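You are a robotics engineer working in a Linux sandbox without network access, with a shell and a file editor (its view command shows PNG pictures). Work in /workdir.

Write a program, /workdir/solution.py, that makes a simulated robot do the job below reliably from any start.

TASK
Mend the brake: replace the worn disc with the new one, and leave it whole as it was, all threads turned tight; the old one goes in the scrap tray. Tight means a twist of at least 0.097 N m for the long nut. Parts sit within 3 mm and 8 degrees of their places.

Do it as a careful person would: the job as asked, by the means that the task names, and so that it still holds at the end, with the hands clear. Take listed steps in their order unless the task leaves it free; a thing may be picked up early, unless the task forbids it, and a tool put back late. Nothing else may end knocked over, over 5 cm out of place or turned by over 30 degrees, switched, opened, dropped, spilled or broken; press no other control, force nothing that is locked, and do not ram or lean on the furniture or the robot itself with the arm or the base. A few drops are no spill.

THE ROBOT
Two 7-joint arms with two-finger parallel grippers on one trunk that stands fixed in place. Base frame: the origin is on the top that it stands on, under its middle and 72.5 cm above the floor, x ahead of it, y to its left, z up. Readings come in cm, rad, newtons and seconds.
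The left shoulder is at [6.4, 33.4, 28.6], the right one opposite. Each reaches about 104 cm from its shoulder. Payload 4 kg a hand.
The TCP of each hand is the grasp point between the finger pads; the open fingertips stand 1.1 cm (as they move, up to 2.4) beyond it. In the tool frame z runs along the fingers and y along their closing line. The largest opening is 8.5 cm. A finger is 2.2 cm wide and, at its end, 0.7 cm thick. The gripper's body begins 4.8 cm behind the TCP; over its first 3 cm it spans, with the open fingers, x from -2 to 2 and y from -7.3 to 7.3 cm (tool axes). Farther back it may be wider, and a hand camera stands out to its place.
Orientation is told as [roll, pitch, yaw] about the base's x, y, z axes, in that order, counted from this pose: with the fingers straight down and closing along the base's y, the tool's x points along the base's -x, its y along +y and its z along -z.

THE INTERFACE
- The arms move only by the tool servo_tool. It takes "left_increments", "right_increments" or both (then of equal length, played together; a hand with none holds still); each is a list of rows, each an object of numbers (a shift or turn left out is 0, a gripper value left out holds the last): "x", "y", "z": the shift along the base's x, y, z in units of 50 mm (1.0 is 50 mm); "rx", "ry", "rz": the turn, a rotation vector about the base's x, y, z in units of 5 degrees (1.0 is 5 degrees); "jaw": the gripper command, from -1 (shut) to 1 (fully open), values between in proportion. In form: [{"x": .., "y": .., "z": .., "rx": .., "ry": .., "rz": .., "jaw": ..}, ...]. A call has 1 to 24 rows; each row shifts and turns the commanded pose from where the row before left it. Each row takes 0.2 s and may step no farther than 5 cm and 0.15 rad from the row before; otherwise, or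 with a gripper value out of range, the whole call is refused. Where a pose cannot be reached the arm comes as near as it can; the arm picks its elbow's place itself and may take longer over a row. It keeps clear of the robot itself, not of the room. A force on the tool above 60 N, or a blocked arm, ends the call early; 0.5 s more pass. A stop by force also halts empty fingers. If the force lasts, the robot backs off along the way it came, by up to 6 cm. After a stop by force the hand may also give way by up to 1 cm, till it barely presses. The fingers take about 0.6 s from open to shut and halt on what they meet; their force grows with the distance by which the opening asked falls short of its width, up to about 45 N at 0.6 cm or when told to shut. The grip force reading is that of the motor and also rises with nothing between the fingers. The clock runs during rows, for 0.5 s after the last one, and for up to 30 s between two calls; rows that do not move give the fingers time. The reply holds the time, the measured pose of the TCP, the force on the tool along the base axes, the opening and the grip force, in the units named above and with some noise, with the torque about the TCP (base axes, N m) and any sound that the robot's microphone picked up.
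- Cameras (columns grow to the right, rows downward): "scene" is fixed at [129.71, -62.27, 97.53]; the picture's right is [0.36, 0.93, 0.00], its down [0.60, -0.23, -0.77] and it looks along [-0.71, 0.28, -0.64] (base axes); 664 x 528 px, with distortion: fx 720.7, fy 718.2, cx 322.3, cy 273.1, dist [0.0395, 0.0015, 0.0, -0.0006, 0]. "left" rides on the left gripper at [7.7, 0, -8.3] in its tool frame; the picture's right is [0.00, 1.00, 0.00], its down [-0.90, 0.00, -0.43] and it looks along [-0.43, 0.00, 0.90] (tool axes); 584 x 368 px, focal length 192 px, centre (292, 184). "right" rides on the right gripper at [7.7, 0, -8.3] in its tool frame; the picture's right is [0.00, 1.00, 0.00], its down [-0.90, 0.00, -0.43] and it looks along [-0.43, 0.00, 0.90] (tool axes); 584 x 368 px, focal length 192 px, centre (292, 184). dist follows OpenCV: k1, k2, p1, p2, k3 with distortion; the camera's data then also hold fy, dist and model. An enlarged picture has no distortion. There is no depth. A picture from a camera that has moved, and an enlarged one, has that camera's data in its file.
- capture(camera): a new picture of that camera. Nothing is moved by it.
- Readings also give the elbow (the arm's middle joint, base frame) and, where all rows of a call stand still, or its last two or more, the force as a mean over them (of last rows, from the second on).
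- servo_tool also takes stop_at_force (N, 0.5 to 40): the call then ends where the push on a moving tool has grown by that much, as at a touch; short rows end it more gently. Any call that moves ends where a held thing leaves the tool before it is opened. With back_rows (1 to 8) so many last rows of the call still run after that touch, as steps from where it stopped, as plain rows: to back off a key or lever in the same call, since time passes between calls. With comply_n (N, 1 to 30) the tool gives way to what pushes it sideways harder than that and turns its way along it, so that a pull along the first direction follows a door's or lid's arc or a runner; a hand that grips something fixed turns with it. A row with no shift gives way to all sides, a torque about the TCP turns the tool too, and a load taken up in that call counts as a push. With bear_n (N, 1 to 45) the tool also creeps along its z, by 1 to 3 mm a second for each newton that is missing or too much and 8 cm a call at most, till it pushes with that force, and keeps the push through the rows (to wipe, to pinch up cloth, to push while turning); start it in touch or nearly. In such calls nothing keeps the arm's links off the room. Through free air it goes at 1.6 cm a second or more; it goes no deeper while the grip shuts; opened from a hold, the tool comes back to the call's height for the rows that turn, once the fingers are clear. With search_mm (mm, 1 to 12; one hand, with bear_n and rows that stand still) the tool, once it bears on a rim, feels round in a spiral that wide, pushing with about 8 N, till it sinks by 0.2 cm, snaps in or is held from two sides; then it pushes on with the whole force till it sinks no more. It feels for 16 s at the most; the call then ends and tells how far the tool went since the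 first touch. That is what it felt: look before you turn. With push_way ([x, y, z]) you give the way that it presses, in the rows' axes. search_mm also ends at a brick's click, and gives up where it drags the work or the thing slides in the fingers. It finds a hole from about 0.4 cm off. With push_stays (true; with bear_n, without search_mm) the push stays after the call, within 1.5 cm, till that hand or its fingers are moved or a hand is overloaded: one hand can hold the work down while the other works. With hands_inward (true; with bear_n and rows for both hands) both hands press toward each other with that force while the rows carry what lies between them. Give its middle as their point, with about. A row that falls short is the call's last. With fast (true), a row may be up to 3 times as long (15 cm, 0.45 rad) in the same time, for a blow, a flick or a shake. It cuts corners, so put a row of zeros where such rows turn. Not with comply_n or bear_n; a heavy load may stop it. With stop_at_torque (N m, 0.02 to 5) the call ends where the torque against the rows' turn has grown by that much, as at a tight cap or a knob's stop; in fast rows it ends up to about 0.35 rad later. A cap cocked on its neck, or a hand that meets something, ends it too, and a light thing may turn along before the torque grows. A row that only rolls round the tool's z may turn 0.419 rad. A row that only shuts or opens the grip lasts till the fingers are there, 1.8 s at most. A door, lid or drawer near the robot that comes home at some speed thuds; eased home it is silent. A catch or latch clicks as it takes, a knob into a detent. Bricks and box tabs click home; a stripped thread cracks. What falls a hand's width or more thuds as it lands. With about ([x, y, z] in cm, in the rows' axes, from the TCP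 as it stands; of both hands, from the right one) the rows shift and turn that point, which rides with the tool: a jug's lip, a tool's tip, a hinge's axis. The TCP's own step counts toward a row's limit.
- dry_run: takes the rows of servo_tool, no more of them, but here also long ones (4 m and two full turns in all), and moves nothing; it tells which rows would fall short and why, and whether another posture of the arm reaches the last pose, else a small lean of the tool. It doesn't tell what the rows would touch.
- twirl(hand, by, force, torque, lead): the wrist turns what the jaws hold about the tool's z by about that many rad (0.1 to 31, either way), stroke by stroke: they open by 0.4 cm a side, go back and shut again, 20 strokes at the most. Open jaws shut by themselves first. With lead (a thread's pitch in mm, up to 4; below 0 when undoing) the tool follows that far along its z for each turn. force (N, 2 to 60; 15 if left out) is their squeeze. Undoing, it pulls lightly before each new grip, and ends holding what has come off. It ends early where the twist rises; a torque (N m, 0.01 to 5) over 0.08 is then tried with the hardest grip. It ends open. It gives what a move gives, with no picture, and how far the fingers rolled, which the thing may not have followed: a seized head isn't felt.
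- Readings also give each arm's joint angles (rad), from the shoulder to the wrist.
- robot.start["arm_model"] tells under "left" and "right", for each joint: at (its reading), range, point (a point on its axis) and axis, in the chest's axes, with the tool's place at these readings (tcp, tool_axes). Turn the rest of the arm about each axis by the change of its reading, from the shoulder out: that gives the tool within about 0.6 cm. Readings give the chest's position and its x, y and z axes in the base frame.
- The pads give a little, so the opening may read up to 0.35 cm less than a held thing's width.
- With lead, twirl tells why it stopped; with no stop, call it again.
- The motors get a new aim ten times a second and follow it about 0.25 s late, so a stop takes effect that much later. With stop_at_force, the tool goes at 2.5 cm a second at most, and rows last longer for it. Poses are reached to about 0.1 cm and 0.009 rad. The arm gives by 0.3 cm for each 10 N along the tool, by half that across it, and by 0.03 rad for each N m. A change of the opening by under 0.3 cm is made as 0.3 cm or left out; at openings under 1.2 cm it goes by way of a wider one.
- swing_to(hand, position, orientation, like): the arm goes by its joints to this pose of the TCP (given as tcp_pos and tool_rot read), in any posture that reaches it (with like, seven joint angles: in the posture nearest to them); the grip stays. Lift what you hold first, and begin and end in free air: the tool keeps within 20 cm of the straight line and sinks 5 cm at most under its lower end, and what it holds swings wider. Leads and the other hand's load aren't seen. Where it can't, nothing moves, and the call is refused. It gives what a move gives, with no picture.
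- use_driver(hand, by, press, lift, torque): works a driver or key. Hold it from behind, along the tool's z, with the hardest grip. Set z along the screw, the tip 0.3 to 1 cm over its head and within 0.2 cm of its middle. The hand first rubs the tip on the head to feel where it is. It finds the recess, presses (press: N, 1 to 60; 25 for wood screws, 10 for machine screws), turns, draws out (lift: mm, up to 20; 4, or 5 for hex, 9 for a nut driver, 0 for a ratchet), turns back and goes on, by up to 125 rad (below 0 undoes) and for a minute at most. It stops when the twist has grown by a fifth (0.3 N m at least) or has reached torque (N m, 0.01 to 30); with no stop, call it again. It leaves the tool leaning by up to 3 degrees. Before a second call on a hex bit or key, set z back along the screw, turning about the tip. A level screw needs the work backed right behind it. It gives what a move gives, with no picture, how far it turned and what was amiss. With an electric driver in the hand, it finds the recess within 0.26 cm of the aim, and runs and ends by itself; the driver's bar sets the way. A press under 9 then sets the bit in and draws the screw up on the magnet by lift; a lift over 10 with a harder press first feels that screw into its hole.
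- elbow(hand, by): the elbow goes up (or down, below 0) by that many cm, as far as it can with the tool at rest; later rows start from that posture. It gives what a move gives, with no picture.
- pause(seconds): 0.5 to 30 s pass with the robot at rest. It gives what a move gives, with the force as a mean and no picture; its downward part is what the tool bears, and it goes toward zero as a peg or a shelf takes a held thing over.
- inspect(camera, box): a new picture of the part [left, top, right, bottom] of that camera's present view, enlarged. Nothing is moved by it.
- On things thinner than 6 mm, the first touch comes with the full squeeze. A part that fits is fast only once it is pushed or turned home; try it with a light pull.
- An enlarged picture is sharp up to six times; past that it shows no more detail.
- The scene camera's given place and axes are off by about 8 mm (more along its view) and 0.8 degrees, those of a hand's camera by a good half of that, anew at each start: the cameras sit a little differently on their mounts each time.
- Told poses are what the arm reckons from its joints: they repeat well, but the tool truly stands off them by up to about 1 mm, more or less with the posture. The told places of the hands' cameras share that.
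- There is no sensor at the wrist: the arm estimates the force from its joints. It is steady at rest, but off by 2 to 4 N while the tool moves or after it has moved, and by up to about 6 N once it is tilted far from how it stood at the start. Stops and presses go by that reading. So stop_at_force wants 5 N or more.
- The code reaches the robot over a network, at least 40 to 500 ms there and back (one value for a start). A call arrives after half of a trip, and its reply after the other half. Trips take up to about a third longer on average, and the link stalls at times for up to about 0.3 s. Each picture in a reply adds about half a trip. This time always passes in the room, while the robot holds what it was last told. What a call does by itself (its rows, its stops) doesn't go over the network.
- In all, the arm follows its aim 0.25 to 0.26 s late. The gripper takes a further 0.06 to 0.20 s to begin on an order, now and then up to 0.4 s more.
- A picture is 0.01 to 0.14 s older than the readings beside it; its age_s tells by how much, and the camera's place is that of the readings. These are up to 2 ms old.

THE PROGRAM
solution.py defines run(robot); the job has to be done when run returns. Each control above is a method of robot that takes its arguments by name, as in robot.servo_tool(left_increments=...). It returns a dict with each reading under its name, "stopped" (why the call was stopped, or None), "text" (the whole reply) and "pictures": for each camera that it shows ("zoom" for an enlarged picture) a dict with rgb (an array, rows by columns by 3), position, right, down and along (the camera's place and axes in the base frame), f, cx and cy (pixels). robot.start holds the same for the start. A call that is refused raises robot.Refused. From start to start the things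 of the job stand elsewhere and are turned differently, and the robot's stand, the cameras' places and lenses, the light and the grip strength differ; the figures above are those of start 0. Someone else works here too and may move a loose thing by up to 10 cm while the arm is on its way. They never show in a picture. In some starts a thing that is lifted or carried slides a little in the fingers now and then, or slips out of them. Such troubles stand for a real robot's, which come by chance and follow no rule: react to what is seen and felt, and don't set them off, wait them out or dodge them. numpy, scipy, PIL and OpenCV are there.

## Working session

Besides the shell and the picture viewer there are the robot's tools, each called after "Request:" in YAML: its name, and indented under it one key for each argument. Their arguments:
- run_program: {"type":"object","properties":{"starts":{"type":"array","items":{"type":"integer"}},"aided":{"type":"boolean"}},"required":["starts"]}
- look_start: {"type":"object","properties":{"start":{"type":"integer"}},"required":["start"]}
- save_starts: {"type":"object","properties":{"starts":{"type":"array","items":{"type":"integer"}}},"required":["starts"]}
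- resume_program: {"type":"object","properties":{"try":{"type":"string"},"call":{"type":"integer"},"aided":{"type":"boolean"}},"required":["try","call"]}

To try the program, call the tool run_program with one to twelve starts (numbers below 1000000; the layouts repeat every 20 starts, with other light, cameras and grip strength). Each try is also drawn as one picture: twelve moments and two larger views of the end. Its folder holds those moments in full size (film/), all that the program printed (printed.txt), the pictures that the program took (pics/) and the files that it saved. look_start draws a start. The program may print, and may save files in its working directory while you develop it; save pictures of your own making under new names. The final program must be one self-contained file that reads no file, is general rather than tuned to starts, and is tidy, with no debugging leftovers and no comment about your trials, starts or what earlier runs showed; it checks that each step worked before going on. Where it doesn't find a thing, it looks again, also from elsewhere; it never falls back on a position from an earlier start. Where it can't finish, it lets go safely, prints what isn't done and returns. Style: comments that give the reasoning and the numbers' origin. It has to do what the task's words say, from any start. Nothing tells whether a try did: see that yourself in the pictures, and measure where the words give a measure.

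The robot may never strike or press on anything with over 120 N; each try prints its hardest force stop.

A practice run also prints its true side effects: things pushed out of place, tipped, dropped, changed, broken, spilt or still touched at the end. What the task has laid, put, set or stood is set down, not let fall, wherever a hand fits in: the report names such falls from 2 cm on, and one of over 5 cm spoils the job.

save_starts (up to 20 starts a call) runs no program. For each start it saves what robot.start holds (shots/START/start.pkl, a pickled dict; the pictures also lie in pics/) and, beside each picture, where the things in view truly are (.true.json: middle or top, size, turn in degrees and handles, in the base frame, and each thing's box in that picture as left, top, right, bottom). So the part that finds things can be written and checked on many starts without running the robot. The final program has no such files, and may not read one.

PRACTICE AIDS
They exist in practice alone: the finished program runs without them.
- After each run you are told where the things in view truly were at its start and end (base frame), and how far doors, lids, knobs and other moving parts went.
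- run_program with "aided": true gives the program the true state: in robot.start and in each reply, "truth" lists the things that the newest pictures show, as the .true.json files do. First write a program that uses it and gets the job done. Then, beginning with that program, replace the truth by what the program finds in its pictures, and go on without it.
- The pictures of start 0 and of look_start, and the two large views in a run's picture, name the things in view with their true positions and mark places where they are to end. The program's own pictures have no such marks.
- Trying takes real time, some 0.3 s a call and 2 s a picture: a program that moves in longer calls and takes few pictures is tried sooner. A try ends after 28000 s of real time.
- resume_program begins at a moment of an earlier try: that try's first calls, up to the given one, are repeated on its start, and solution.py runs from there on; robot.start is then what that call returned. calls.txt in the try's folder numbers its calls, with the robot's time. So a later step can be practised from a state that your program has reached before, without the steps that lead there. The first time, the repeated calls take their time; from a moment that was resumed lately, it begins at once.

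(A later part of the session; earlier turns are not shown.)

```bash
cd /workdir && cat src/e_bench.py
```

```text
# ---------------------------------------------------------------- the bench

CELL = 0.25             # cm; about one pixel of a hand camera 46 cm above the bench
MAP_HALF = 60.0
TALL = 27.0             # the height taken for what isn't known: that of the leaflet
HOVER = 5.0             # cm short of its goal at which the hand looks and aims
MARGIN = 2.5            # cm kept clear on the way; the arm cuts corners by about 1 cm
STEEP = 1.1             # rad; a hand that leans more has its wrist too near the bench
DRAG = 4.0              # cm; as much as a finger needs beside a part, with some slip


def depth(mask):
    """How far inside an area each of the map's cells lies; below zero outside it."""
    return (ndimage.distance_transform_edt(mask) - ndimage.distance_transform_edt(~mask)) * CELL


def hand_spheres(opening):
    """The hand and wrist as spheres (x, y, z, radius) in the hand's frame."""
    half, tip = opening / 2, -finger_reach(opening)
    side = [(0.6, half + 0.3, tip + 0.5, 0.5), (-0.6, half + 0.3, tip + 0.5, 0.5),
            (0, half + 0.2, tip + 2.0, 1.1), (0, half + 0.6, tip + 3.8, 1.2),
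            (0, half + 1.8, 3.8, 1.7), (0, 5.0, 6.5, 2.1), (-5.5, 2.2, 16.5, 3.0)]
    middle = [(0, 0, 8.5, 3.8), (0, 0, 13, 5.5), (0, 0, 19, 4.8), (0, 0, 25, 4.8),
              (0, 0, 31, 5.5), (-7.9, 0, 8.5, 2.6)]
    return np.array(side + [(x, -y, z, r) for x, y, z, r in side] + middle)


def swept_spheres(grip):
    """The fingers' spheres at a hold, and the other ones all along the way in and out."""
    spheres = hand_spheres(grip.wide)
    fingers = spheres[:, 2] < 3
    return spheres[fingers], np.vstack([spheres[~fingers] + [0, 0, back, 0] for back in (0, HOVER / 2, HOVER)])


def load_spheres(arm):
    """The held part as spheres in the hand's frame. A part that slides swings by some 18
    degrees; their radius covers half of that, and MARGIN the rest."""
    shape = arm.holding.shape
    ends = [circle(share * shape.radius, z, count)[:, :3] for z in (0, shape.height)
            for share, count in ((1, 16), (0.6, 8), (0, 1))]
    hull = carried(arm.grasp, np.vstack(ends))
    return np.c_[hull, np.full(len(hull), 0.16 * shape.height)]


def squaring(hold):
    """The turn about a part's own axis after which the fingers close along its x and the
    hand is on its y side. However the part then leans (see Shape.resting), they close level."""
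    if abs(hold[2, 1]) > 0.7:           # they close along that axis, so it makes no odds
        return np.eye(4)
    angle = np.arctan2(hold[1, 1], hold[0, 1])
    return pose((0, 0, 0), np.pi * (heading(angle + QUARTER) @ hold[:3, 2] < -1e-6) - angle)


def squared(holds):
    """The distinct holds that remain after squaring, and which of them each hold becomes."""
    holds = np.array([squaring(hold) @ hold for hold in holds])
    _, first, which = np.unique(holds.round(4) + 0.0, axis=0, return_index=True, return_inverse=True)
    return holds[first], which.ravel()


class Goals:
    """Poses to which a part may be brought, their merits, and how far the hand may lean
    there. With free, the part may also be turned about its own axis."""

    def __init__(self, poses, merits=0.0, free=False, lean=STEEP):
        self.poses = np.reshape(poses, (-1, 4, 4))
        self.merits = np.ravel(merits) + np.zeros(len(self.poses))
        self.free, self.lean = free, lean


class Bench:
    """The bench round the motor: where its top is bare, and what stands on it."""

    def __init__(self, plate, views, things, shoulders):
        self.plate, self.motor, self.things = plate, place_of(plate), things
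        self.studs = []
        # The terminal box is taken to be on each side of the motor that isn't seen to be free.
        self.box_sides = [side for side in (turned(plate, k * QUARTER) for k in range(4))
                          if not any(self.lacks_box(view, side) for view in views)]
        self.refused = []               # hand poses that the arm has failed to reach
        # The robot's own stand: the arms' feet, and the post with its bracket.
        self.stand = [(pose(shoulder * [1, 1, 0]), 0, 0, 6.5, 60) for shoulder in shoulders]
        self.stand += [(np.eye(4), 0, 0, 2.5, 100)]
        xs, ys = np.meshgrid(*[np.arange(-MAP_HALF, MAP_HALF, CELL)] * 2, indexing="ij")
        self.points = self.motor + np.dstack([xs, ys, 0 * xs])
        plans = [self.plan_view(view) for view in views]
        on_top = self.front_edge(plans)
        distance = np.hypot(xs, ys)
        bare = np.any([self.bare(*plan, on_top, distance) for plan in plans], axis=0)
        # Known things are kept as solids, and may move. In a picture they reach out beyond
        # their feet by up to 0.7 times their height.
        bare |= distance < PLATE.radius + 2
        for thing in things:
            if thing.pose is not None and not thing.mounted:
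                bare |= (np.linalg.norm(self.points - place_of(thing.pose), axis=2)
                         < thing.shape.radius + 0.7 * thing.shape.height + 1.5)
        # Specks under 2 cm wide are stains and shadows' edges. Gaps under 9 cm between the
        # rest are plain parts of one thing, such as the paper between the leaflet's pictures.
        unknown = depth(on_top & ~bare) > 1.0
        unknown = depth(depth(unknown) > -1.0 - 4.5) > 4.5
        unknown[[0, -1]] = unknown[:, [0, -1]] = True
        areas, _ = ndimage.label(~unknown & on_top)
        unknown = areas != np.bincount(areas[areas > 0]).argmax()      # islands don't count
        self.to_unknown = depth(~(unknown & on_top))
        self.to_edge = self.to_unknown if on_top.all() else depth(on_top)

    def cell(self, points):
        index = np.rint((np.asarray(points)[..., :2] - self.motor[:2] + MAP_HALF) / CELL)
        return tuple(np.moveaxis(np.clip(index, 0, len(self.points) - 1).astype(int), -1, 0))

    # The map

    def plan_view(self, view):
        """A picture laid out on the bench's plane: its colour slopes, and what it covers."""
        pixels = view.project(self.points).astype(np.float32)
        image = cv2.remap(view.rgb.astype(np.float32), pixels[..., 0], pixels[..., 1],
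                          cv2.INTER_LINEAR, borderMode=cv2.BORDER_REPLICATE)
        logs = cv2.GaussianBlur(np.log(image + 20), (0, 0), 1.0)
        # The top is mottled in brightness but not in hue, so hue weighs three times as much.
        grey = logs.mean(2, keepdims=True)
        slopes = np.stack(np.gradient(grey + 3 * (logs - grey), axis=(0, 1)), axis=-1)
        return slopes, view.framed(pixels) & ~view.behind_fingers(self.points)

    def lacks_box(self, view, side):
        points = carried(side, [(8.6, y, 7.0) for y in (-1.5, 0, 1.5)])
        pixels = view.project(points)
        return (view.framed(pixels) & ~view.sample(view.tint("green"), pixels) & ~view.behind_fingers(points)
                & ~view.behind(points, HOOD, at_height(side, HOOD_SEAT))).all()

    def front_edge(self, plans):
        """The cells on the bench's side of its front edge. That is the one straight line
        near the motor that runs through the whole picture; the leaflet's foot is short."""
        distances, along = np.arange(PLATE.radius, 40, CELL), np.arange(-45.0, 45, 2)
        grains = [np.median(np.linalg.norm(slopes, axis=(2, 3))[seen]) for slopes, seen in plans]
        best, on_top = 0.5, np.ones(self.points.shape[:2], bool)
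        for angle in np.radians(np.arange(360)):
            out = heading(angle)
            cells = self.cell(self.motor + distances[:, None, None] * out
                              + along[:, None] * np.cross(UP, out))
            hits = looks = 0
            for (slopes, seen), grain in zip(plans, grains):
                strength = np.linalg.norm(slopes[cells] @ out[:2], axis=-1) / grain
                hits += (seen[cells] * strength ** 2 / (strength ** 2 + 4)).sum(1)
                looks += seen[cells].sum(1)
            score = hits / np.maximum(looks, len(along))
            if score.max() > best:
                best, on_top = score.max(), (self.points - self.motor) @ out < distances[score.argmax()]
        return on_top

    @staticmethod
    def bare(slopes, seen, on_top, distance):
        """The plain areas of one view that reach up to the motor's plate."""
        strength = np.linalg.norm(slopes, axis=(2, 3))
        plain = seen & on_top & (strength < 3.0 * np.median(strength[seen & on_top]))
        cores = ndimage.binary_erosion(plain, np.ones((7, 7)))      # shuts gaps in outlines
        labels, _ = ndimage.label(cores)
        ring = labels[(distance > PLATE.radius + 2) & (distance < PLATE.radius + 5)]
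        cores &= (np.bincount(ring, minlength=labels.max() + 1) > 0.05 * len(ring))[labels]
        return ndimage.binary_dilation(cores, np.ones((7, 7)))

    # Clearance

    def solids(self, skip=None):
        """All that is known to stand about, in the form of Thing.solids."""
        solids = [(self.plate, 8.5, 8.5, 0, 0.6), (self.plate, 0, 0, 6.6, DISC_SEAT),
                  (self.plate, 0, 0, 0.6, STUD_TOP),        # the shaft
                  (np.eye(4), 7.5, 2.5, 2.5, 16)]           # the bracket on the robot's post
        solids += [(side @ pose((7, 0, 0)), 2.5, 3.3, 0, BOX_TOP) for side in self.box_sides]
        solids += [(self.plate @ pose((x, y, 0)), 0, 0, 0.7, 1.3)       # the plate's bolts
                   for x in (-7, 7) for y in (-7, 7)]
        solids += [(pose(stud), 0, 0, 0.45, STUD_TOP) for stud in self.studs]
        return solids + [solid for thing in self.things if thing is not skip and thing.pose is not None
                         for solid in thing.solids]

    @staticmethod
    def distance(points, solids):
        """From each point to the nearest solid; below zero inside one."""
        nearest = np.full(points.shape[:-1], np.inf)
        for where, half_x, half_y, radius, top in solids:
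            x, y = points[..., 0] - where[0, 3], points[..., 1] - where[1, 3]
            cos, sin = np.cos(yaw_of(where)), np.sin(yaw_of(where))
            x, y = abs(cos * x + sin * y) - half_x, abs(cos * y - sin * x) - half_y
            aside = (np.hypot(np.maximum(x, 0), np.maximum(y, 0)) + np.minimum(np.maximum(x, y), 0)
                     - radius)
            above = points[..., 2] - top
            nearest = np.minimum(nearest, np.hypot(np.maximum(aside, 0), np.maximum(above, 0))
                                 + np.minimum(np.maximum(aside, above), 0))
        return nearest

    def gap(self, points, solids):
        """The level distance from points to the nearest solid, however low that is."""
        return self.distance(points - UP * 100, solids)

    def floors(self, view, part, point):
        """The heights on which a part may rest along the line of sight to a point: the bench,
        its own seat, and the tops of other things. Those within a centimetre count as one."""
        floors = [0.0]
        seats = [] if part.seat is None else [(part.seat, 0, 0, part.shape.radius, part.seat[2, 3])]
        for solid in seats + self.solids(skip=part):
            _, half_x, half_y, radius, top = solid
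            middle = on_sightline(view, point, top + part.shape.height / 2)
            if (min(half_x, half_y) + radius > 0.8 and self.gap(middle, [solid]) < 1.0
                    and min(abs(top - floor) for floor in floors) > 1.0):
                floors.append(top)
        return floors

    def rooms(self, hands, spheres, solids):
        """The least clearances of spheres that ride with each of a stack of hand poses: from
        the solids, from the unknown and from the bench's top."""
        points = carried(hands, spheres[:, :3])
        # The unknown is taken as upright walls, which errs by 2 cm or more on the safe side.
        unknown = np.maximum(self.to_unknown[self.cell(points)] + 2, points[..., 2] - TALL)
        return (np.array([self.distance(points, solids), unknown, points[..., 2]]) - spheres[:, 3]).min(-1)

    def room(self, hands, spheres, solids):
        return self.rooms(hands, spheres, solids).min(0)

    def ease(self, arm, hands, part, grip, most_lean=STEEP):
        """How well each of a stack of hand poses suits for taking or leaving a part: clear of
        all else, nearly upright, with the wrist near mid range. Minus infinity where it won't do."""
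        joints, usable = arm.postures(hands)
        usable &= arm.postures(hands @ pose(UP * HOVER))[1] & (lean_of(hands) < most_lean)
        usable &= abs(hands[..., 2, 1]) < 0.6
        for refused in self.refused:
            usable &= ((np.linalg.norm(place_of(hands - refused)[..., :2], axis=-1) > 4)
                       | (np.linalg.norm((hands - refused)[..., :3, :3], axis=(-2, -1)) > 0.7))
        hands, joints, solids = hands[usable], joints[usable], self.solids(skip=part) + self.stand
        # The fingers pass close to things by design, and feel their way; the rest of the hand
        # wants more room. The spheres stand out from the true shapes by about 0.5 cm.
        finger_room, body_room = (self.room(hands, spheres, solids) for spheres in swept_spheres(grip))
        lean, bend, spin = lean_of(hands), joints[:, 3], abs(joints[:, 6])
        score = np.full(usable.shape, -np.inf)
        score[usable] = np.where(
            (finger_room > -0.5) & (body_room > -0.5),
            2 * np.minimum(finger_room, 0.5) + 5 * np.minimum(finger_room + 0.1, 0)
            + np.minimum(body_room, 3.0) + 2 * np.minimum(body_room, 0.5)
            - 2.5 * lean - 2 * lean ** 2 - 10 * abs(hands[:, 2, 1])
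            - 0.15 * spin ** 2 - 3 * np.maximum(spin - 2.4, 0) - 0.3 * joints[:, 4] ** 2
            - 3 * np.maximum(bend - 2.2, 0) - 2 * np.maximum(0.7 - bend, 0), -np.inf)
        return score

    # Plans

    def worth(self, arm, part, grip, holds, goals):
        """The merit of each goal (rows) for a part in each of some holds (columns)."""
        holds, which = squared(holds) if goals.free else (holds, np.arange(len(holds)))
        ease = self.ease(arm, goals.poses[:, None] @ holds, part, grip, goals.lean)
        return (ease + goals.merits[:, None])[:, which]

    def best_hold(self, arm, part, goals):
        """The best way to take a part as it lies that also serves at a goal: the part's pose,
        a grip and one of its holds. None if there is none."""
        best, most = None, -np.inf
        # Only the proper grip will do for putting a part on the motor.
        for rank, grip in enumerate(part.lie.grips[:None if goals.free else 1]):
            for where in part.like_poses:
                score = self.ease(arm, where @ grip.holds, part, grip) - 1.5 * bool(rank)
                holds, score = grip.holds[np.isfinite(score)], score[np.isfinite(score)]
                if len(holds) and len(goals.poses):
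                    score += self.worth(arm, part, grip, holds, goals).max(0)
                    if score.max() > most:
                        best, most = (where, grip, holds[score.argmax()]), score.max()
        return best

    def best_goal(self, arm, goals):
        """The pose to which the held part is best brought; None if no goal can be reached."""
        hold = np.linalg.inv(arm.grasp)
        score = self.worth(arm, arm.holding, arm.grip, hold[None], goals)[:, 0]
        if not np.isfinite(score).any():
            return None
        return goals.poses[score.argmax()] @ (squaring(hold) if goals.free else np.eye(4))

    def best_drag(self, arm, part):
        """How to draw a part into the open under the fingertips: the hand's pose on top of it,
        and the shift. None if the hand can't get at it."""
        middle, top = part.shape.middle(part.pose), max(solid[-1] for solid in part.solids)
        hands = at_height(pose(middle), top) @ TOUCHING.holds
        ease = self.ease(arm, hands, part, TOUCHING)
        hands, ease = hands[np.isfinite(ease)], ease[np.isfinite(ease)]
        # What is lower than the part's underside is no obstacle to it.
        solids = [solid for solid in self.solids(skip=part) + self.stand if solid[-1] > 2 * middle[2] - top + 0.3]
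        best, most = None, -np.inf
        for way in [heading(angle) * DRAG for angle in ALL_ROUND] if len(hands) else []:
            track = middle + np.linspace(0, 1, 5)[:, None] * way
            gaps = np.minimum(self.gap(track, solids), self.to_unknown[self.cell(track)]) - part.shape.radius
            if gaps.min() < min(gaps[0], 0.3) - 0.2 or self.to_edge[self.cell(track[-1])] < 6:
                continue
            score = ease + gaps[-1] * 2 + np.min([self.ease(arm, pose(way * share) @ hands, part, TOUCHING)
                                                  for share in (0.5, 1)], axis=0)
            if score.max() > most:
                best, most = (hands[score.argmax()], way), score.max()
        return best

    def room_left(self, arm, other, spots, radius, height):
        """The room that a cylinder on each of some spots leaves the hand that takes another thing."""
        best = isinstance(other, Part) and self.best_hold(arm, other, Goals(other.pose))
        if not best:
            return np.inf
        where, grip, hold = best
        hands = np.tile(where @ hold, (len(spots), 1, 1))
        hands[:, :3, 3] -= spots
        return self.rooms(hands, np.vstack(swept_spheres(grip)), [(np.eye(4), 0, 0, radius, height)])[0]

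    def sites(self, arm, spots, part, radius):
        """How well spots on the bench suit a part: with room round it, away from the edge and
        the robot's stand, and in the ring (29 to 67 cm out) that an upright hand reaches."""
        out, off_motor = (spots - arm.shoulder)[:, :2], (spots - self.motor)[:, :2]
        reach, distance = np.linalg.norm(out, axis=1) + 1e-6, np.linalg.norm(off_motor, axis=1)
        # On its way out to the spot the arm should pass the post by 10 cm.
        share = np.clip(-out @ arm.shoulder[:2] / reach ** 2, 0, 1)
        past_post = np.linalg.norm(arm.shoulder[:2] + share[:, None] * out, axis=1)
        to_stand = self.gap(spots, self.stand) - 1.5
        gap = np.min([self.gap(spots, self.solids(skip=part)), to_stand,
                      self.to_unknown[self.cell(spots)] - 2], axis=0) - radius
        brink = self.to_edge[self.cell(spots)] - radius
        halfway = self.to_unknown[self.cell(self.motor + (spots - self.motor) * [[[0.4]], [[0.7]]])]
        # Gaps count up to what the open hand needs. A nut that falls may roll some 10 cm.
        score = (np.minimum(gap, 3.0) + 0.15 * np.minimum(gap, 5.0)
                 + 0.4 * np.minimum(brink, 11.0 if part.shape is NUT else 5.0) + 0.2 * np.minimum(brink, 14.0)
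                 - 0.08 * distance - 0.3 * np.maximum(7 - halfway.min(0), 0)
                 - 0.3 * np.maximum(abs(reach - 48) - 19, 0) - 1.5 * np.maximum(10 - past_post, 0)
                 - 0.3 * np.maximum(14 - to_stand, 0))
        # It should stand neither under the way from the motor to another loose thing, nor
        # within 2 cm of where the hand has to go to take that.
        for other in self.things:
            if other is not part and other.pose is not None and not other.mounted:
                x, y, _ = place_of(other.pose) - self.motor
                angle = abs(wrap(np.arctan2(off_motor[:, 1], off_motor[:, 0]) - np.arctan2(y, x)))
                score -= 0.1 * np.maximum(6 - angle * np.minimum(distance, np.hypot(x, y)), 0)
                score -= 2 * np.maximum(2 - self.room_left(arm, other, spots, radius, part.shape.height), 0)
        # A wide part stands safely with a quarter of its radius over the edge.
        return np.where((gap > 0.7) & (brink > -0.25 * radius) & (abs(reach - 50) < 30), score, -np.inf)

    def places(self, arm, part, lean, avoid=()):
        """Goals on the bare bench for a part at a lean, from which it can be taken on again."""
        spots = self.points[::4, ::4].reshape(-1, 3)
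        spots = spots[np.linalg.norm(spots - self.motor, axis=1) < 48]
        radius = part.shape.radius if lean == 0 else np.hypot(part.shape.radius, part.shape.height / 2)
        # The way should be short, the more so with the weak holds on a part that has toppled.
        score = (self.sites(arm, spots, part, radius) - (0.2 if part.lie.lean else 0.05)
                 * np.linalg.norm((spots - place_of(part.pose))[:, :2], axis=1))
        for spot in [*avoid, *(thing.lost_at for thing in self.things if thing.lost)]:
            score[np.linalg.norm((spots - spot)[:, :2], axis=1) < radius + HOOD.radius] = -np.inf
        # The magnet comes off last and needs much room: leave it a good place.
        magnet, = (thing for thing in self.things if thing.shape is MAGNET)
        if part is not magnet and (magnet.seat is None or magnet.mounted and not magnet.handled):
            later = self.sites(arm, spots, part, MAGNET.radius)
            top = np.argsort(-later)[:400]
            left = np.linalg.norm(spots[:, None] - spots[top], axis=2) > radius + MAGNET.radius + 1.5
            score += np.maximum(np.where(left, later[top], -np.inf).max(1), -20)
        chosen, merits = [], []
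        while len(chosen) < 20 and np.isfinite(score.max()):
            chosen.append(pose(spots[score.argmax()]))
            merits.append(score.max())
            score[np.linalg.norm(spots - place_of(chosen[-1]), axis=1) < 3.5] = -np.inf
        chosen = np.reshape(chosen, (-1, 1, 4, 4))
        turns = chosen @ np.array([pose((0, 0, 0), yaw) for yaw in ALL_ROUND[::2]])
        lie = part.lie_at(lean if lean >= QUARTER else 0.0)
        grip = lie.grips[0]
        if lie.lean:        # one hold has to take it up, and to right it further on the spot
            up, down = (self.ease(arm, turns[:, :, None] @ part.shape.resting(lean) @ squared(grip.holds)[0],
                                  part, grip) for lean in (lean, lie.aims[0]))
            again = (up + down.max(1, keepdims=True)).max(2)
        else:               # upright, it can be taken from any side
            again = self.ease(arm, chosen @ grip.holds, part, grip, part.seat_lean).max(1, keepdims=True)
        # A place from which it takes one more move to go on is still better than none.
        merits = np.array(merits)[:, None] + np.maximum(again, -30) + np.zeros(12)
        return Goals(turns @ part.shape.resting(lean), merits, free=True)

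    def safe_heights(self, poses, spheres, solids, margins=MARGIN):
        """For each hand pose, the least height from which on spheres clear the solids and the
        unknown, each by its margin."""
        low, high = np.full(len(poses), -0.5), np.full(len(poses), 36.0)
        for halving in range(7):
            lift = (low + high) / 2
            lifted = poses.copy()
            lifted[:, 2, 3] += lift
            free = (self.rooms(lifted, spheres, solids)[:2] >= margins).all(0)
            low, high = np.where(free, low, lift), np.where(free, lift, high)
        # Over the bare bench, 4 cm leave room for a nut or disc that has been moved into the way.
        return poses[:, 2, 3] + np.maximum(np.maximum(high, 0), 4.0 - self.rooms(poses, spheres, [])[2])

    def route(self, arm, goal, step):
        """Poses that lead to a goal. Of a straight and some bowed ways the one is taken that
        stays lowest and well on the bench, so that what slips comes to least harm."""
        straight = np.array([arm.aim] + arm.path(goal, step))
        spheres, solids = hand_spheres(arm.read("opening")), self.solids(skip=arm.holding)
        if arm.holding:
            spheres = np.vstack([spheres, load_spheres(arm)])
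        ends, index = straight[[0, -1]], np.arange(len(straight))
        # The hand first rises clear of solids. It may well begin within the unknown's allowance.
        end_room = np.maximum(self.rooms(ends, spheres, solids)[:2] - 0.1, [[0], [-2]])
        across = np.cross(UP, place_of(goal - arm.aim)) * np.sin(np.pi * index / index[-1])[:, None]

        def bowed(share):
            poses = straight.copy()
            poses[:, :3, 3] += share * across
            # Where the way begins or ends close to something, the margin grows from there.
            from_ends = np.linalg.norm(place_of(poses[:, None] - ends)[..., :2], axis=2)
            margins = np.minimum((end_room[:, None] + 0.4 * from_ends).min(2), MARGIN)
            heights = self.safe_heights(poses, spheres, solids, margins)
            # Keep each height for the neighbouring poses too, and climb one step a row at most.
            poses[:, 2, 3] = (heights - step * np.maximum(abs(index[:, None] - index) - 1, 0)).max(1)
            return poses

        def cost(poses):
            way = np.linalg.norm(np.diff(place_of(poses), axis=0), axis=1).sum()
            brink = np.maximum(12 - self.to_edge[self.cell(place_of(poses))], 0).mean()
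            return (poses[:, 2, 3].mean() + 0.4 * way + 1.5 * brink * bool(arm.holding)
                    + 100 * (~arm.postures(poses)[1]).mean()
                    + 100 * (self.room(poses, spheres, self.stand) < 1.5).mean())

        def upright(hand, start, end):
            count = int(np.ceil(abs(end - start) / step))
            return [at_height(hand, z) for z in np.linspace(start, end, count + 1)[1:]]

        poses = min(map(bowed, (0, 0.15, -0.15, 0.3, -0.3, 0.6, -0.6)), key=cost)
        return (upright(arm.aim, arm.aim[2, 3], poses[0, 2, 3]) + list(poses[1:])
                + upright(goal, poses[-1, 2, 3], goal[2, 3]))
```

```bash
cd /workdir && sed -n 1,340p src/f_job.py
```

```text
# ---------------------------------------------------------------- finding things

class Finder:
    """Knows the things of the job, and finds them with the working arm's camera."""

    def __init__(self, robot):
        self.robot = robot
        self.arms = [Arm(robot, side) for side in ("left", "right")]
        self.arm = self.spare = self.bench = None
        self.hood = Part("hood", HOOD_LIES, "green")
        self.nuts = [Part(f"long nut {k}", NUT_LIES, "yellow") for k in (1, 2, 3)]
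        self.magnet = Part("magnet", MAGNET_LIES)
        self.worn = Part("worn disc", DISC_LIES)
        self.new = Part("new disc", DISC_LIES, "yellow")
        self.tray = Thing("scrap tray", TRAY, "red")
        self.parts = [self.hood, *self.nuts, self.magnet, self.worn, self.new]
        self.things = self.parts + [self.tray]

    def travel(self, goal, opening=None):
        """Bring the hand to a pose by a way that clears all that is known."""
        arm = self.arm
        for attempt in range(2):
            why = arm.trace(self.bench.route(arm, goal, 2.5), opening)
            if not why and apart(goal, arm.pose)[0] < 1.0:
                return arm.go(goal) if apart(goal, arm.pose)[0] > 0.2 else None
            arm.aim = arm.pose
            if why and why != OUT_OF_REACH:         # it has met something
                break
        if flat(place_of(goal - arm.pose)) < 5:
            self.bench.refused.append(goal)
        raise Trouble(f"the hand can't get there: {why}")

    def others(self, thing):
        """The other parts whose places are known."""
        return [other for other in self.parts if other is not thing and other.pose is not None]

    def look(self, thing, point=None, half=None):
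        """A view of a thing, with everything that may hide it as screens."""
        arm = self.arm
        view = arm.look(point, half)
        view.screens = [(PLATE, self.bench.plate)] + [
            (other.shape, arm.pose @ arm.grasp if other is arm.holding else other.pose)
            for other in self.others(thing)]
        return view

    # The motor

    def survey(self):
        """Find the motor in the first pictures, or else in new ones from other bearings."""
        pictures = self.robot.start["pictures"].values()
        for bearing in (-0.5, 0.5, 0.0, None):
            for place in hood_candidates([View(picture) for picture in pictures])[:3]:
                with suppress(Trouble):
                    if self.visit(place):
                        return
            if bearing is None:
                raise Impasse("the motor is not to be seen")
            for arm in self.arms:
                arm.stand_by(bearing)
            pictures = [self.robot.capture(camera=name)["pictures"][name]
                        for name in ("scene", "left", "right")]

    def visit(self, place):
        """Look for the hood at a place; if it is there, calibrate on it and map the bench."""
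        # 42 cm out lies the middle of the ring in which a hand can work upright.
        arm, spare = sorted(self.arms, key=lambda arm: abs(flat(place - arm.shoulder) - 42))
        self.arm, self.spare, yaw = arm, spare, arm.easy_yaw(place)
        # The spare arm keeps its bearing, where the air is known to be free, or turns to
        # nearly straight ahead if that is farther from the motor.
        spare.stand_by(max(spare.bearing(place_of(spare.pose)), -0.175 * np.sign(spare.shoulder[1]),
                           key=lambda bearing: abs(wrap(bearing - spare.bearing(place)))))
        arm.rise(HIGH)
        if not arm.swing(pose(place + UP * HIGH, yaw)):
            arm.go(pose(place + UP * HIGH, yaw))
        views, sightings, overviews = [], [], []

        def sight_hood(half, span):
            # Uncalibrated, the hood may seem a centimetre too high or too low.
            view = arm.look(place + UP * 15, half)
            where, score = locate(view, HOOD, pose(place + UP * HOOD_SEAT), span,
                                  sigma=UPRIGHT, count=1, heights=np.arange(-1.6, 1.7, 0.4))
            if score > SEEN:
                views.append(view)
                sightings.append(where)
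            return score > SEEN

        if not sight_hood(14, 6):
            return False
        place = place_of(sightings[0]) * [1, 1, 0]
        arm.go(pose(place + UP * HIGH, yaw - 1.3))
        overviews.append(arm.look())
        for turn, z, back in ((-1.3, 25, 0), (0, 28, 6), (1.3, 24, 0)):
            arm.go(pose(place + UP * z + heading(yaw + turn) * back, yaw + turn))
            sight_hood(9, 2.5)
        arm.rise(HIGH)
        overviews.append(arm.look())
        mount, hood, score = calibrate(views, sightings)
        if len(views) < 3 or score < SEEN:
            return False
        arm.mount = mount
        for view in views + overviews:
            view.remount(mount)
        self.hood.mount(hood)
        plate, _ = locate(views[0], PLATE, at_height(hood, 0), 0.3)
        self.map_bench(plate, overviews)
        return True

    def map_bench(self, plate, overviews):
        """Find the new disc and the tray, with more views from beside the motor if need be."""
        arm, bearing = self.arm, self.arm.bearing(place_of(plate))
        for aside, turn in ((0.5, -1.3), (0.5, 1.3), (-0.5, 1.3), (-0.5, -1.3), (None, None)):
            self.new.pose, self.tray.pose = spot(self.new, overviews), spot(self.tray, overviews)
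            if aside is None or not (self.new.pose is None or self.tray.pose is None):
                break
            point = arm.shoulder * [1, 1, 0] + heading(bearing + aside) * 48
            with suppress(Trouble):
                arm.go(pose(point + UP * HIGH, arm.easy_yaw(point) + turn))
            overviews.append(arm.look())
        self.bench = Bench(plate, overviews, self.things, [arm.shoulder for arm in self.arms])

    def uncover(self, part, shape, z):
        """Find the part that has come to light on the motor's axis; gives the view of it."""
        arm, axis = self.arm, self.bench.motor
        for turn in (0.0, 1.0, -1.0):
            self.travel(pose(axis + UP * 21.5, arm.easy_yaw(axis) + turn), MAX_OPENING)
            view = arm.look(axis + UP * (z + 2), 6)
            where, score = locate(view, shape, pose(axis + UP * z), 0.3)
            if score > SEEN:
                part.mount(where)
                return view
        raise Trouble(f"the {part.name} is not to be seen on the motor")

    def find_clamp(self):
        view = self.uncover(self.magnet, CLAMPED_MAGNET, MAGNET_SEAT)
        self.bench.studs = list(carried(self.magnet.pose, STUDS))
        for nut, stud in zip(self.nuts, self.bench.studs):
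            nut.mount(locate(view, NUT, at_height(pose(stud), NUT_SEAT), 0.15)[0])

    # Loose things

    def sight(self, thing, span=1.0):
        """Look closely at a thing where it should be; if it is there, its pose is updated."""
        shape, lying = thing.outline, abs(thing.pose[2, 2]) < 0.5
        view = self.look(thing, shape.middle(thing.pose), shape.radius + span + 0.8)
        where, score = locate(view, shape, thing.pose, span, 0.0 if lying else np.pi)
        if score < SURE and thing in (self.hood, self.magnet, self.worn, self.new) and not thing.mounted:
            # It may lean on something; a freer fit has to agree clearly better to count.
            leaning, better = fit([view], shape, where, ANYHOW, 0.3)
            if better > score + 0.15:
                where, score = leaning, better
        # Less will do for a loose thing that is found just where it was.
        seen = score > SEEN or (score > 0.4 and not thing.mounted and apart(where, thing.pose)[0] < 0.3)
        if seen:
            thing.pose = where
        return seen

    def viewpoints(self, point):
        """Bring the hand to one free pose after another that looks down on a point, and then
        on the bench round the motor."""
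        arm, bench = self.arm, self.bench
        ring = [bench.motor + heading(arm.bearing(bench.motor) + k * QUARTER) * 20 for k in (1, -1, 0, 2)]
        for place, turn in ([(point, turn) for turn in (0.0, 1.3, -1.3)]
                            + [(place, turn) for turn in (1.3, -1.3) for place in ring]):
            reach = np.clip(flat(place - arm.shoulder), 30, 58)
            place = arm.shoulder * [1, 1, 0] + heading(arm.bearing(place)) * reach
            hands = np.array([pose(place + UP * z, arm.easy_yaw(place) + turn) for z in (28, HIGH)])
            free = bench.room(hands, hand_spheres(MAX_OPENING), bench.solids() + bench.stand) > MARGIN
            # Each hand is some 20 cm across with its camera.
            if free.any() and flat(place - place_of(self.spare.pose)) > 27:
                with suppress(Trouble):
                    self.travel(hands[free.argmax()], None if arm.holding else MAX_OPENING)
                    yield

    def hunt(self, thing):
        """Find a thing that isn't where it was: from above that place, then from elsewhere."""
        if thing.pose is not None:
            thing.lose()
        last = self.bench.motor if thing.lost_at is None else thing.lost_at
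        for _ in self.viewpoints(last):
            view = self.look(thing)
            if thing is self.tray:
                thing.pose = spot(thing, [view])
            else:
                for point in self.clues(thing, view, last):
                    if self.identify(thing, point):
                        break
            if thing.pose is not None:
                return
        raise Impasse(f"the {thing.name} is not to be seen")

    def clues(self, part, view, last):
        """Points at which a wide view may show a part, the nearest to its last place first."""
        points = colour_spots(view, part, self.others(part)) if part.colour else []
        if part.shape is NUT:           # from right above, glare may leave it little colour
            points.append(last * [1, 1, 0] + UP * NUT.height / 2)
        else:
            for lie in (part.lies[0], part.lies[-1]):
                rest = shifted(part.shape.resting(lie.lean), last * [1, 1, 0])
                points += map(part.shape.middle, search(view, lie.shape, rest, 24, np.pi, count=2))
            points.append(self.bench.motor + UP * 14)
        kept = []
        for point in points:
            if all(flat(point - other) > 0.5 * part.shape.radius for other in kept):
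                kept.append(point)
        return sorted(kept, key=lambda point: flat(point - last))[:7]

    def identify(self, part, point):
        """Look for a part along the line of sight to a point. Tells if it is there."""
        bench, shape = self.bench, part.shape
        span = 1.5 + 0.4 * shape.radius
        view = self.look(part, point, shape.radius + span + 1)
        if shape is NUT:                # its colour marks it to within 0.4 cm
            spots = [spot for spot in colour_spots(view, part, self.others(part)) if flat(spot - point) < 3]
            if not spots:
                return False
            point, span = min(spots, key=lambda spot: flat(spot - point)), 0.8
        where, score = None, 0.0
        for method in (locate_resting, locate_askew):
            if score < SURE:
                where, score = likeliest([(where, score)] + [
                    result for floor in bench.floors(view, part, point)
                    for result in method(view, part, point, span, floor) if self.credible(view, part, *result)])
        if where is None:
            return False
        part.pose, middle = where, shape.middle(where)
        if score < SURE or not part.on_bench or min(
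                bench.gap(middle, bench.solids(skip=part)), bench.to_unknown[bench.cell(middle)]) < shape.radius + 1:
            self.take_bearings(part, view)
        if part.pose is not None:
            part.found()
        return part.pose is not None

    def credible(self, view, part, where, score):
        """Whether a fit may be the part: over the bench, outside the motor, of its colour, and
        not its twin or a poor likeness of something else that is known to be there."""
        middle, covered = part.shape.middle(where), view.silhouette(part.shape, where)
        in_motor = flat(middle - self.bench.motor) < 6 and middle[2] < DISC_SEAT
        if score < SEEN or not covered.any() or in_motor or self.bench.to_edge[self.bench.cell(middle)] < 0:
            return False
        # The new disc's lining makes up 0.4 of it; the worn disc and the magnet show no yellow.
        coloured = (view.tint(part.colour or "yellow")[covered].sum()
                    > (0.35 if part.shape is NUT else 0.2) * (~view.glare()[covered]).sum())
        return coloured == bool(part.colour) and not any(
            (other.shape is part.shape or score < SURE)
            and np.linalg.norm(middle - other.shape.middle(other.pose)) < 1.1 for other in self.others(part))

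    def take_bearings(self, part, first):
        """Fix a part's height and lean with a second view, since one tells them poorly.
        If no second view shows it, it is given up as a mistake."""
        shape, seen, back = part.outline, part.pose, self.arm.aim
        part.pose = None
        for _ in islice(self.viewpoints(shape.middle(seen)), 4):
            if np.linalg.norm(place_of(self.arm.pose @ CAMERA) - first.eye) < 7:
                continue
            views = [first, self.look(part, shape.middle(seen), shape.radius + 3)]
            again, _ = locate(views[1], shape, seen, 2.0, 0.0, count=2)
            middle = triangulate(views, [shape.middle(seen), shape.middle(again)])
            where, score = fit(views, shape, shifted(seen, middle - shape.middle(seen)), ANYHOW)
            if all(self.credible(view, part, where, score) for view in views):
                sunk = part.shape.resting(lean_of(where))[2, 3] - where[2, 3]
                part.pose = shifted(where, UP * max(sunk, 0))       # nothing lies in the bench
                return
        self.travel(back)


# ---------------------------------------------------------------- handling them

class Handler(Finder):
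    """Takes parts and sets them down."""

    def approach(self, part, hold):
        """Hover short of a hold and look. Unless the part has moved too far for that hold, go
        in until the hand is there or touches, and give the pose that it went for."""
        arm, planned = self.arm, part.pose @ hold
        self.travel(planned @ pose(UP * HOVER), arm.grip.wide)
        if not self.sight(part, 0.3 if part.mounted else 1.2):
            part.lose()
            raise Trouble(f"the {part.name} is not where it was")
        hand = part.pose @ hold
        distance, angle = apart(planned, hand)
        if distance > 0.6 or angle > 0.2:
            return None
        arm.go(hand @ pose(UP * 3.0), exact=True)
        arm.lower(hand, step=0.5)
        return hand

    def pick(self, part, goals):
        """Grip a part so that it can be brought to one of the goals. Tells if there is such a hold."""
        arm = self.arm
        for attempt in range(6):
            best = self.bench.best_hold(arm, part, goals)
            if best is None:
                return False
            part.pose, arm.grip, hold = best
            arm.lie, hand = part.lie, self.approach(part, hold)
            if hand is None:
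                continue
            if apart(hand, arm.pose)[0] < 0.45 and abs(arm.jaw(0) - arm.grip.width) < 0.25:
                arm.holding, arm.grasp = part, np.linalg.inv(arm.pose) @ part.pose
                arm.grasp[1, 3] = np.linalg.inv(hold)[1, 3]         # the fingers centre it
                if part.mounted and not part.handled:
                    # They also draw the hand over it, which shows its seat as the arm reckons.
                    part.seat = pose(place_of(arm.pose @ arm.grasp), yaw_of(part.seat))
                part.handled = True
                return True
            self.let_go()
            if attempt % 2:
                self.bench.refused.append(hand)
        raise Trouble(f"the {part.name} could not be gripped")

    def check_grasp(self):
        """See how the held part lies in the fingers, and note it if it has slid."""
        arm, shape = self.arm, self.arm.lie.shape
        expected = arm.pose @ arm.grasp
        view = arm.look(carried(expected, shape.points.mean(0)), shape.radius + 1)
        arm.grasp = np.linalg.inv(view.hand) @ locate_held(view, shape, expected)

    def lift(self):
        """Draw the held part straight up: off the motor's studs, or just clear of the bench."""
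        arm, part = self.arm, self.arm.holding
        z = (arm.pose @ arm.grasp)[2, 3]
        arm.rise(arm.aim[2, 3] + max(STUD_TOP + 1.2 - z if z > 9 else 0.0, 1.5), step=0.6)
        part.mounted = False
        self.check_grasp()

    def let_go(self):
        """Open the fingers and back off along them."""
        arm = self.arm
        if arm.holding:
            arm.release()
        arm.jaw(arm.grip.wide)
        arm.aim = arm.pose
        arm.go(arm.aim @ pose(UP * HOVER), step=1.5)

    def bring(self, target, above):
        """Carry the held part to some way above a pose, and see how it lies in the fingers.
        It stays clear of the things around until then, since it may have slid."""
        arm, bench = self.arm, self.bench
        hand = shifted(target, UP * above) @ np.linalg.inv(arm.grasp)
        z, = bench.safe_heights(hand[None], load_spheres(arm), bench.solids(skip=arm.holding))
```

```bash
cd /workdir && sed -n 340,663p src/f_job.py; sed -n 390,416p runs/048_start511/log.txt | cut -c1-400
```

```text
        z, = bench.safe_heights(hand[None], load_spheres(arm), bench.solids(skip=arm.holding))
        self.travel(at_height(hand, z))
        self.check_grasp()

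    def set_down(self, target):
        """Stand the held part at a pose and let go of it. Tells if it came to rest there."""
        arm = self.arm
        self.bring(target, 3.0)
        hand = target @ np.linalg.inv(arm.grasp)
        above = at_height(hand, max(arm.z - 0.5, hand[2, 3] + 3.0))
        arm.go(above)
        if arm.lower(shifted(hand, UP * -2.5), step=0.4):
            early = arm.z - hand[2, 3]
            if early < 0.55:
                arm.release().pose = target
                self.let_go()
                return True
            # Either something lies under it or it has sagged unseen; another place will tell.
            arm.grasp = np.linalg.inv(arm.pose) @ shifted(arm.pose @ arm.grasp, UP * -min(early, 1.5))
        arm.rise(above[2, 3], step=1.0)
        return False

    def park(self):
        """Set the held part down on the bare bench: nearer to upright if the hold allows."""
        arm, part, tried = self.arm, self.arm.holding, []
        for attempt in range(4):
            targets = (self.bench.best_goal(arm, self.bench.places(arm, part, lean, tried))
                       for lean in arm.lie.aims)
            target = next((target for target in targets if target is not None), None)
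            if target is None:
                break
            if self.set_down(target):
                return self.sight(part) or self.hunt(part)
            tried.append(place_of(target))
        raise Impasse(f"there is no free place on the bench for the {part.name}")

    def drag(self, part):
        """Draw a part that can't be gripped into the open, with the shut fingertips on top of it."""
        arm, best = self.arm, self.bench.best_drag(self.arm, part)
        if best is None:
            part.lose()                 # its pose may be wrong: it is to be looked at anew
            self.bench.refused.clear()
            raise Trouble(f"the {part.name} lies where the hand can't take it")
        arm.grip, (hand, way) = TOUCHING, best
        if self.approach(part, np.linalg.inv(part.pose) @ hand) is not None:
            if arm.lower(shifted(arm.aim, UP * -1.0)):
                arm.press([step_row(np.eye(4), pose(way / 10))] * 10, bear_n=TOUCH)
            arm.rise(arm.z + 1.0, step=0.5)
            self.let_go()
            self.hunt(part)

    def shift(self, part):
        """Move a part to a good place on the bench, righting it by one step if that can be done."""
        if any(self.pick(part, self.bench.places(self.arm, part, lean)) for lean in part.lie.aims):
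            self.lift()
            self.park()
        else:
            self.drag(part)

    def take(self, part, goals):
        """Pick up a part with a hold that serves at a goal; if there is none as it lies,
        right it and move it to an easier place first."""
        if part.pose is None:
            self.hunt(part)
        for attempt in range(10):
            if self.pick(part, goals):
                return self.lift()
            self.shift(part)
        raise Impasse(f"the {part.name} can't be brought to its place")

    def withdraw(self):
        """Bring the hand high over the motor, and the arm back into its easy posture."""
        arm, motor = self.arm, self.bench.motor
        goal = pose(motor + UP * HIGH, arm.easy_yaw(motor))
        try:
            self.travel(goal)
        except Trouble:
            arm.rise(HIGH)
        if arm.z > TALL + 5 and abs(arm.postures(goal)[0] - arm.read("joint angles")).max() > 1.0:
            arm.swing(goal)

    def free_hand(self):
        """Let go of a part that is in its place; lay down any other."""
        part = self.arm.holding
        if part and part.mounted:
            self.let_go()
        elif part:
            self.lift()
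            self.park()


# ---------------------------------------------------------------- the job

THREAD_PITCH = 1.25     # mm
THREAD_TURN = 37.5      # rad from where a nut's thread takes to where it is tight
TIGHT = 0.097           # N m, as the task asks


def number_after(words, text):
    match = re.search(words + r" *(-?[\d.]*\d)", text)
    return float(match.group(1)) if match else 0.0


class Job(Handler):
    def steps(self):
        """Each step goes by the present state of things, so it can be begun again."""
        return ([("find the motor", self.survey)]
                + [(f"take off the {part.name}", partial(self.take_off, part))
                   for part in (self.hood, *self.nuts, self.magnet)]
                + [("put the worn disc in the scrap tray", self.scrap)]
                + [(f"fit the {part.name}", partial(self.put_on, part))
                   for part in (self.new, self.magnet, *self.nuts, self.hood)])

    def persist(self, step, attempts=12):
        """Do a step; after any trouble, put things in order and begin it again."""
        for attempt in range(1, attempts + 1):
            try:
                if attempt > 1:
                    self.recover()
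                return step()
            except Trouble as trouble:
                if isinstance(trouble, Impasse) or attempt == attempts:
                    raise
                print(f"Trying again: {trouble}.")

    def recover(self):
        """Empty the hand, find what is lost, and clear away what is in the way."""
        if self.bench is None:
            return
        self.free_hand()
        self.withdraw()
        self.find_lost()
        for part in filter(self.in_the_way, self.parts):
            self.shift(part)
            self.find_lost()

    def find_lost(self):
        for part in [part for part in self.parts if part.lost]:
            with suppress(Impasse):     # it may come to light before it is needed
                self.hunt(part)
            # What has fallen may have struck others.
            place = part.lost_at if part.lost else place_of(part.pose)
            for other in self.others(part):
                if not other.mounted and flat(place_of(other.pose) - place) < other.shape.radius + 12:
                    with suppress(Impasse):
                        self.hunt(other)

    def in_the_way(self, part):
        """Whether a loose part lies on something else, or, being hollow, may hide what is lost."""
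        if part.pose is None or part.mounted or part is self.worn and self.scrapped():
            return False
        return not part.on_bench or part is self.hood and any(
            other.lost and flat(other.lost_at - place_of(part.pose)) < HOOD.radius for other in self.parts)

    def finish(self):
        """Leave with the hand empty and clear of the work."""
        arm = self.arm
        if self.bench is None:
            return
        with suppress(Trouble):
            self.free_hand()
        with suppress(Trouble):
            # With no proper place for it, a part is lowered onto whatever is below.
            if arm.holding and arm.lower(at_height(arm.aim, 2.0), step=0.5):
                self.let_go()
        with suppress(Trouble):
            self.withdraw()

    # Taking apart

    def take_off(self, part):
        if part.seat is None:
            self.find_clamp()
        if not part.mounted:
            return
        # A nut is first turned where it is.
        goals = (Goals(part.pose, lean=part.seat_lean) if part.shape is NUT
                 else self.bench.places(self.arm, part, 0.0))
        if not self.pick(part, goals):
            raise Impasse(f"the {part.name} is out of reach")
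        if part.shape is NUT:
            self.unscrew(part)
        self.lift()
        self.park()

    def twirl(self, nut, **arguments):
        """One call's worth of strokes. Gives why it stopped and how far the fingers rolled."""
        arm = self.arm
        arm.holding = None              # the fingers open between strokes
        reply = arm.call("twirl", hand=arm.side, **arguments)
        arm.aim = arm.pose
        nut.pose = arm.pose @ arm.grasp
        if abs(arm.read("opening") - arm.grip.width) < 0.3:
            arm.holding = nut
        return reply["stopped"] or "", abs(number_after("fingers rolled:", reply["text"]))

    def unscrew(self, nut):
        # The thread is six turns long, and a call makes two or three.
        for attempt in range(6):
            why, _ = self.twirl(nut, by=-31, lead=-THREAD_PITCH)
            if "come off" in why and self.arm.holding:
                return
            if "come off" in why or "left the tool" in why:
                break
        self.let_go()
        raise Trouble(f"the {nut.name} did not come off into the fingers")

    def scrapped(self):
        """Whether the worn disc lies flat on the tray's floor."""
        if self.worn.pose is None or self.tray.pose is None:
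            return False
        x, y, z = carried(np.linalg.inv(self.tray.pose), DISC.middle(self.worn.pose))
        return abs(x) < TRAY_HALVES[0] - 3 and abs(y) < TRAY_HALVES[1] - 3 and z < 2.3

    def tray_places(self):
        """Goals on the tray's floor, 1.7 cm or more from its walls. Either side may be up."""
        poses = np.array([pose((x, y, TRAY_FLOOR), yaw) @ DISC.resting(lean)
                          for x, y in ((0, 0), (2.2, 0), (-2.2, 0), (0, 1.2), (0, -1.2))
                          for yaw in ALL_ROUND for lean in (0.0, np.pi)])
        return Goals(self.tray.pose @ poses, -0.1 * np.linalg.norm(poses[:, :2, 3], axis=1), free=True)

    def scrap(self):
        arm, worn, tray = self.arm, self.worn, self.tray
        if worn.seat is None:
            self.uncover(worn, DISC, DISC_SEAT)
        if tray.pose is None:
            self.hunt(tray)
        if not self.scrapped():
            self.take(worn, self.tray_places())
        while arm.holding:
            target, before = self.bench.best_goal(arm, self.tray_places()), tray.pose
            if target is None:
                raise Trouble("the tray is out of reach with this hold")
            self.bring(target, 8.0)
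            if not self.sight(tray, 2.0):
                self.hunt(tray)
            if apart(before, tray.pose)[0] < 1.0:
                if not self.set_down(tray.pose @ np.linalg.inv(before) @ target):
                    raise Trouble("the worn disc doesn't reach the tray's floor")
                if not self.sight(worn):
                    self.hunt(worn)
        if not self.scrapped():
            raise Trouble("the worn disc is not in the tray")
        self.new.seat = worn.seat

    # Putting together

    def put_on(self, part):
        arm = self.arm
        self.take_off(part)             # an earlier attempt may have left it on badly
        # Hexagons go on any of six ways; hood and magnet go back just as they were.
        ways = 6 if part.shape.period == SIXTH else 1
        seats = Goals([turned(part.seat, k * SIXTH) for k in range(ways)], lean=part.seat_lean)
        self.take(part, seats)
        target = self.bench.best_goal(arm, seats)
        if target is not None:
            self.bring(target, STUD_TOP + 2.6 - target[2, 3])
            target = self.bench.best_goal(arm, seats)
        if target is None:
            raise Trouble(f"the {part.name} has slid too far in the fingers")
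        self.seat(part, target)
        part.mounted = True
        if part.shape is NUT:
            self.tighten(part)
        self.let_go()
        part.pose = target
        if not (self.sight(part, 0.3) and part.in_place):
            part.lose()
            raise Trouble(f"the {part.name} is not in its place")

    def seat(self, part, target):
        """Lower the held part into its place; a nut as far as its thread lets it."""
        arm = self.arm
        # A nut's thread takes 0.75 cm up, and it stands 1.45 cm up on the stud's tip. The
        # other parts stand 2 cm or more too high if they miss.
        rest, slack = (0.75, 0.35) if part.shape is NUT else (0.0, 0.4)
        hand = shifted(target, UP * rest) @ np.linalg.inv(arm.grasp)

        def home():
            return arm.z - hand[2, 3] < slack

        arm.go(at_height(target, STUD_TOP + 0.8) @ np.linalg.inv(arm.grasp), exact=True)
        arm.lower(shifted(hand, UP * -0.5), step=0.3)
        if not home():
            arm.press([{}, {}], bear_n=10, search_mm=4)
        if part is self.hood:
            # Its snap fit takes up to 30 N, and is heard.
            for attempt in range(3):
                arm.press([{}] * 12, bear_n=35)
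                if "snap" in arm.reply["text"]:
                    return
            raise Trouble("the hood does not snap on")
        if not home():
            # A hexagon or three holes may also miss by their turn: rock it by 8 degrees.
            arm.press([{"rz": 0.4}] * 4 + [{"rz": -0.4}] * 8 + [{"rz": 0.4}] * 4, bear_n=8)
        if not home():
            raise Trouble(f"the {part.name} does not go home")

    def tighten(self, nut):
        """Turn a nut down to twice the twist asked for. A weak grip slips round the hexagon
        before that, and a third over it is then enough. An early stop means a cocked nut."""
        total = 0.0
        while total < 1.6 * THREAD_TURN:
            why, rolled = self.twirl(nut, by=31, lead=THREAD_PITCH, torque=round(2 * TIGHT, 1))
            total += max(rolled, 1.0)
            tight = "torque asked" in why or number_after("slip, at about", why) > 1.33 * TIGHT
            if tight and total > 0.8 * THREAD_TURN:
                return
            if why:
                break
        self.let_go()
        raise Trouble(f"the {nut.name} does not turn tight")


def run(robot):
    job = Job(robot)
    steps = job.steps()
    for index, (_, step) in enumerate(steps):
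        try:
            job.persist(step)
        except Trouble as trouble:
            print(f"Stopped: {trouble}. Not done: " + "; ".join(name for name, _ in steps[index:]))
            break
    job.finish()
 recover() -> None 
 take_off(magnet) -> None 
 best_hold(magnet) -> ([13.33,-27.79,0.02]@[-40.4,-0.3,0.1],.,[0.0,0.15,5.18]@[-90.0,-15.0,0.0]) 
  #211 1124s travel<_chaos_travel<approach n22  p[14.2,-26.64,9.9] r[0.011,-0.262,-2.285] F[-0.4,1.5,0.5] o5.6 q[1.4,0.8,0.1,1.4,-0.4,0.8,-2.0]  
   look 71 look 
     locate ([13.3,-27.88,0.02]@[-40.4,-0.3,0.1],0.79)
  #213 1127s go<approach<pick n1  p[13.84,-27.15,8.01] r[0.011,-0.262,-2.286] F[-1.0,0.7,0.8] o5.6 q[1.4,0.8,0.1,1.4,-0.4,0.8,-1.9]  
  #214 1130s lower<approach<pick n9 {'stop_at_force': 6.0} p[13.46,-27.77,5.19] r[0.011,-0.262,-2.285] F[0.2,0.8,0.7] o5.6 q[1.4,0.9,0.0,1.4,-0.4,0.7,-1.9]  
  #215 1132s jaw<pick<take n1  p[13.44,-27.78,5.2] r[0.011,-0.262,-2.285] F[-0.6,1.3,1.4] o3.96 q[1.4,0.9,0.0,1.4,-0.4,0.7,-1.9]  
 pick(magnet) -> True 
  #216 1134s rise<lift<_lift1 n5  p[13.43,-27.81,6.74] r[0.012,-0.262,-2.285] F[-1.3,-0.5,-6.7] o3.96 q[1.4,0.8,0.1,1.4,-0.4,0.8,-2.0]  
   look 72 check_grasp [('magnet', (12.4, -27.6, 3.4), 81.0, 4)]
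 check_grasp magnet 0.38/0.82 fit [-1.5,-0.15,-5.1]@[92.1,0.9,19.7] was [-1.18,0.0,-5.04]@[90.4,0.2,15.1] CHANGED [-1.5,-0.15,-5.1]@[92.1,0.9,19.7]
 best_goal() -> [12.93,-15.01,11.35]@[-30.0,0.0,0.0] 
  #218 1137s travel<_chaos_travel<bring n18  p[13.34,-27.78,12.88] r[0.011,-0.262,-2.286] F[-1.5,1.8,-5.3] o3.92 q[1.4,0.8,0.1,1.4,-0.3,0.9,-2.0]  ['left hand out of reach, approached as far as the arm can: row 3 (row 3: the arm would meet the other arm; short by 0.6 cm and 0.0 rad)']
  #219 1138s travel<_chaos_travel<bring n14  p[13.38,-27.78,12.87] r[0.011,-0.262,-2.285] F[-1.5,1.8,-5.3] o3.92 q[1.4,0.8,0.1,1.4,-0.3,0.9,-2.0]  ['left hand out of reach, approached as far as the arm can: row 1 (row 1: the arm would meet the other arm; short by 1.9 cm and 0.0 rad)']
 TROUBLE in put_on the hand can't get there: out of reach
STATE recover 219
  #220 1139s rise<lift<_lift1 n5  p[13.38,-27.78,12.99] r[0.011,-0.262,-2.285] F[-2.0,0.7,-5.5] o3.92 q[1.4,0.8,0.1,1.4,-0.3,0.9,-2.0]  ['left hand out of reach, approached as far as the arm can: row 2 (row 2: the arm would meet the other arm; short by 0.4 cm and 0.0 rad)']
   look 73 check_grasp [('magnet', (12.4, -27.7, 9.1), 83.0, 5)]
 check_grasp magnet 0.66/0.81 fit [-1.66,-0.03,-5.56]@[93.2,-0.8,20.2] was [-1.5,-0.15,-5.1]@[92.1,0.9,19.7] CHANGED [-1.66,-0.03,-5.56]@[93.2,-0.8,20.2]
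 best_goal() -> [22.85,-36.94,0.0]@[-56.7,0.0,0.0] 
  #222 1142s travel<_chaos_travel<bring n13  p[13.38,-27.77,12.98] r[0.011,-0.262,-2.285] F[-2.0,0.6,-5.6] o3.92 q[1.4,0.8,0.1,1.4,-0.3,0.9,-2.0]  ['left hand out of reach, approached as far as the arm can: row 1 (row 1: the arm would meet the other arm; short by 2.3 cm and 0.0 rad)']
  #223 1144s travel<_chaos_travel<bring n13  p[13.38,-27.77,12.97] r[0.011,-0.262,-2.285] F[-2.1,0.6,-5.6] o3.92 q[1.4,0.8,0.1,1.4,-0.3,0.9,-2.0]  ['left hand out of reach, approached as far as the arm can: row 1 (row 1: the arm would meet the other arm; short by 2.3 cm and 0.0 rad)']
 TROUBLE in set_down the hand can't get there: out of reach
 TROUBLE in park the hand can't get there: out of reach
 TROUBLE in recover the hand can't get there: out of reach
```

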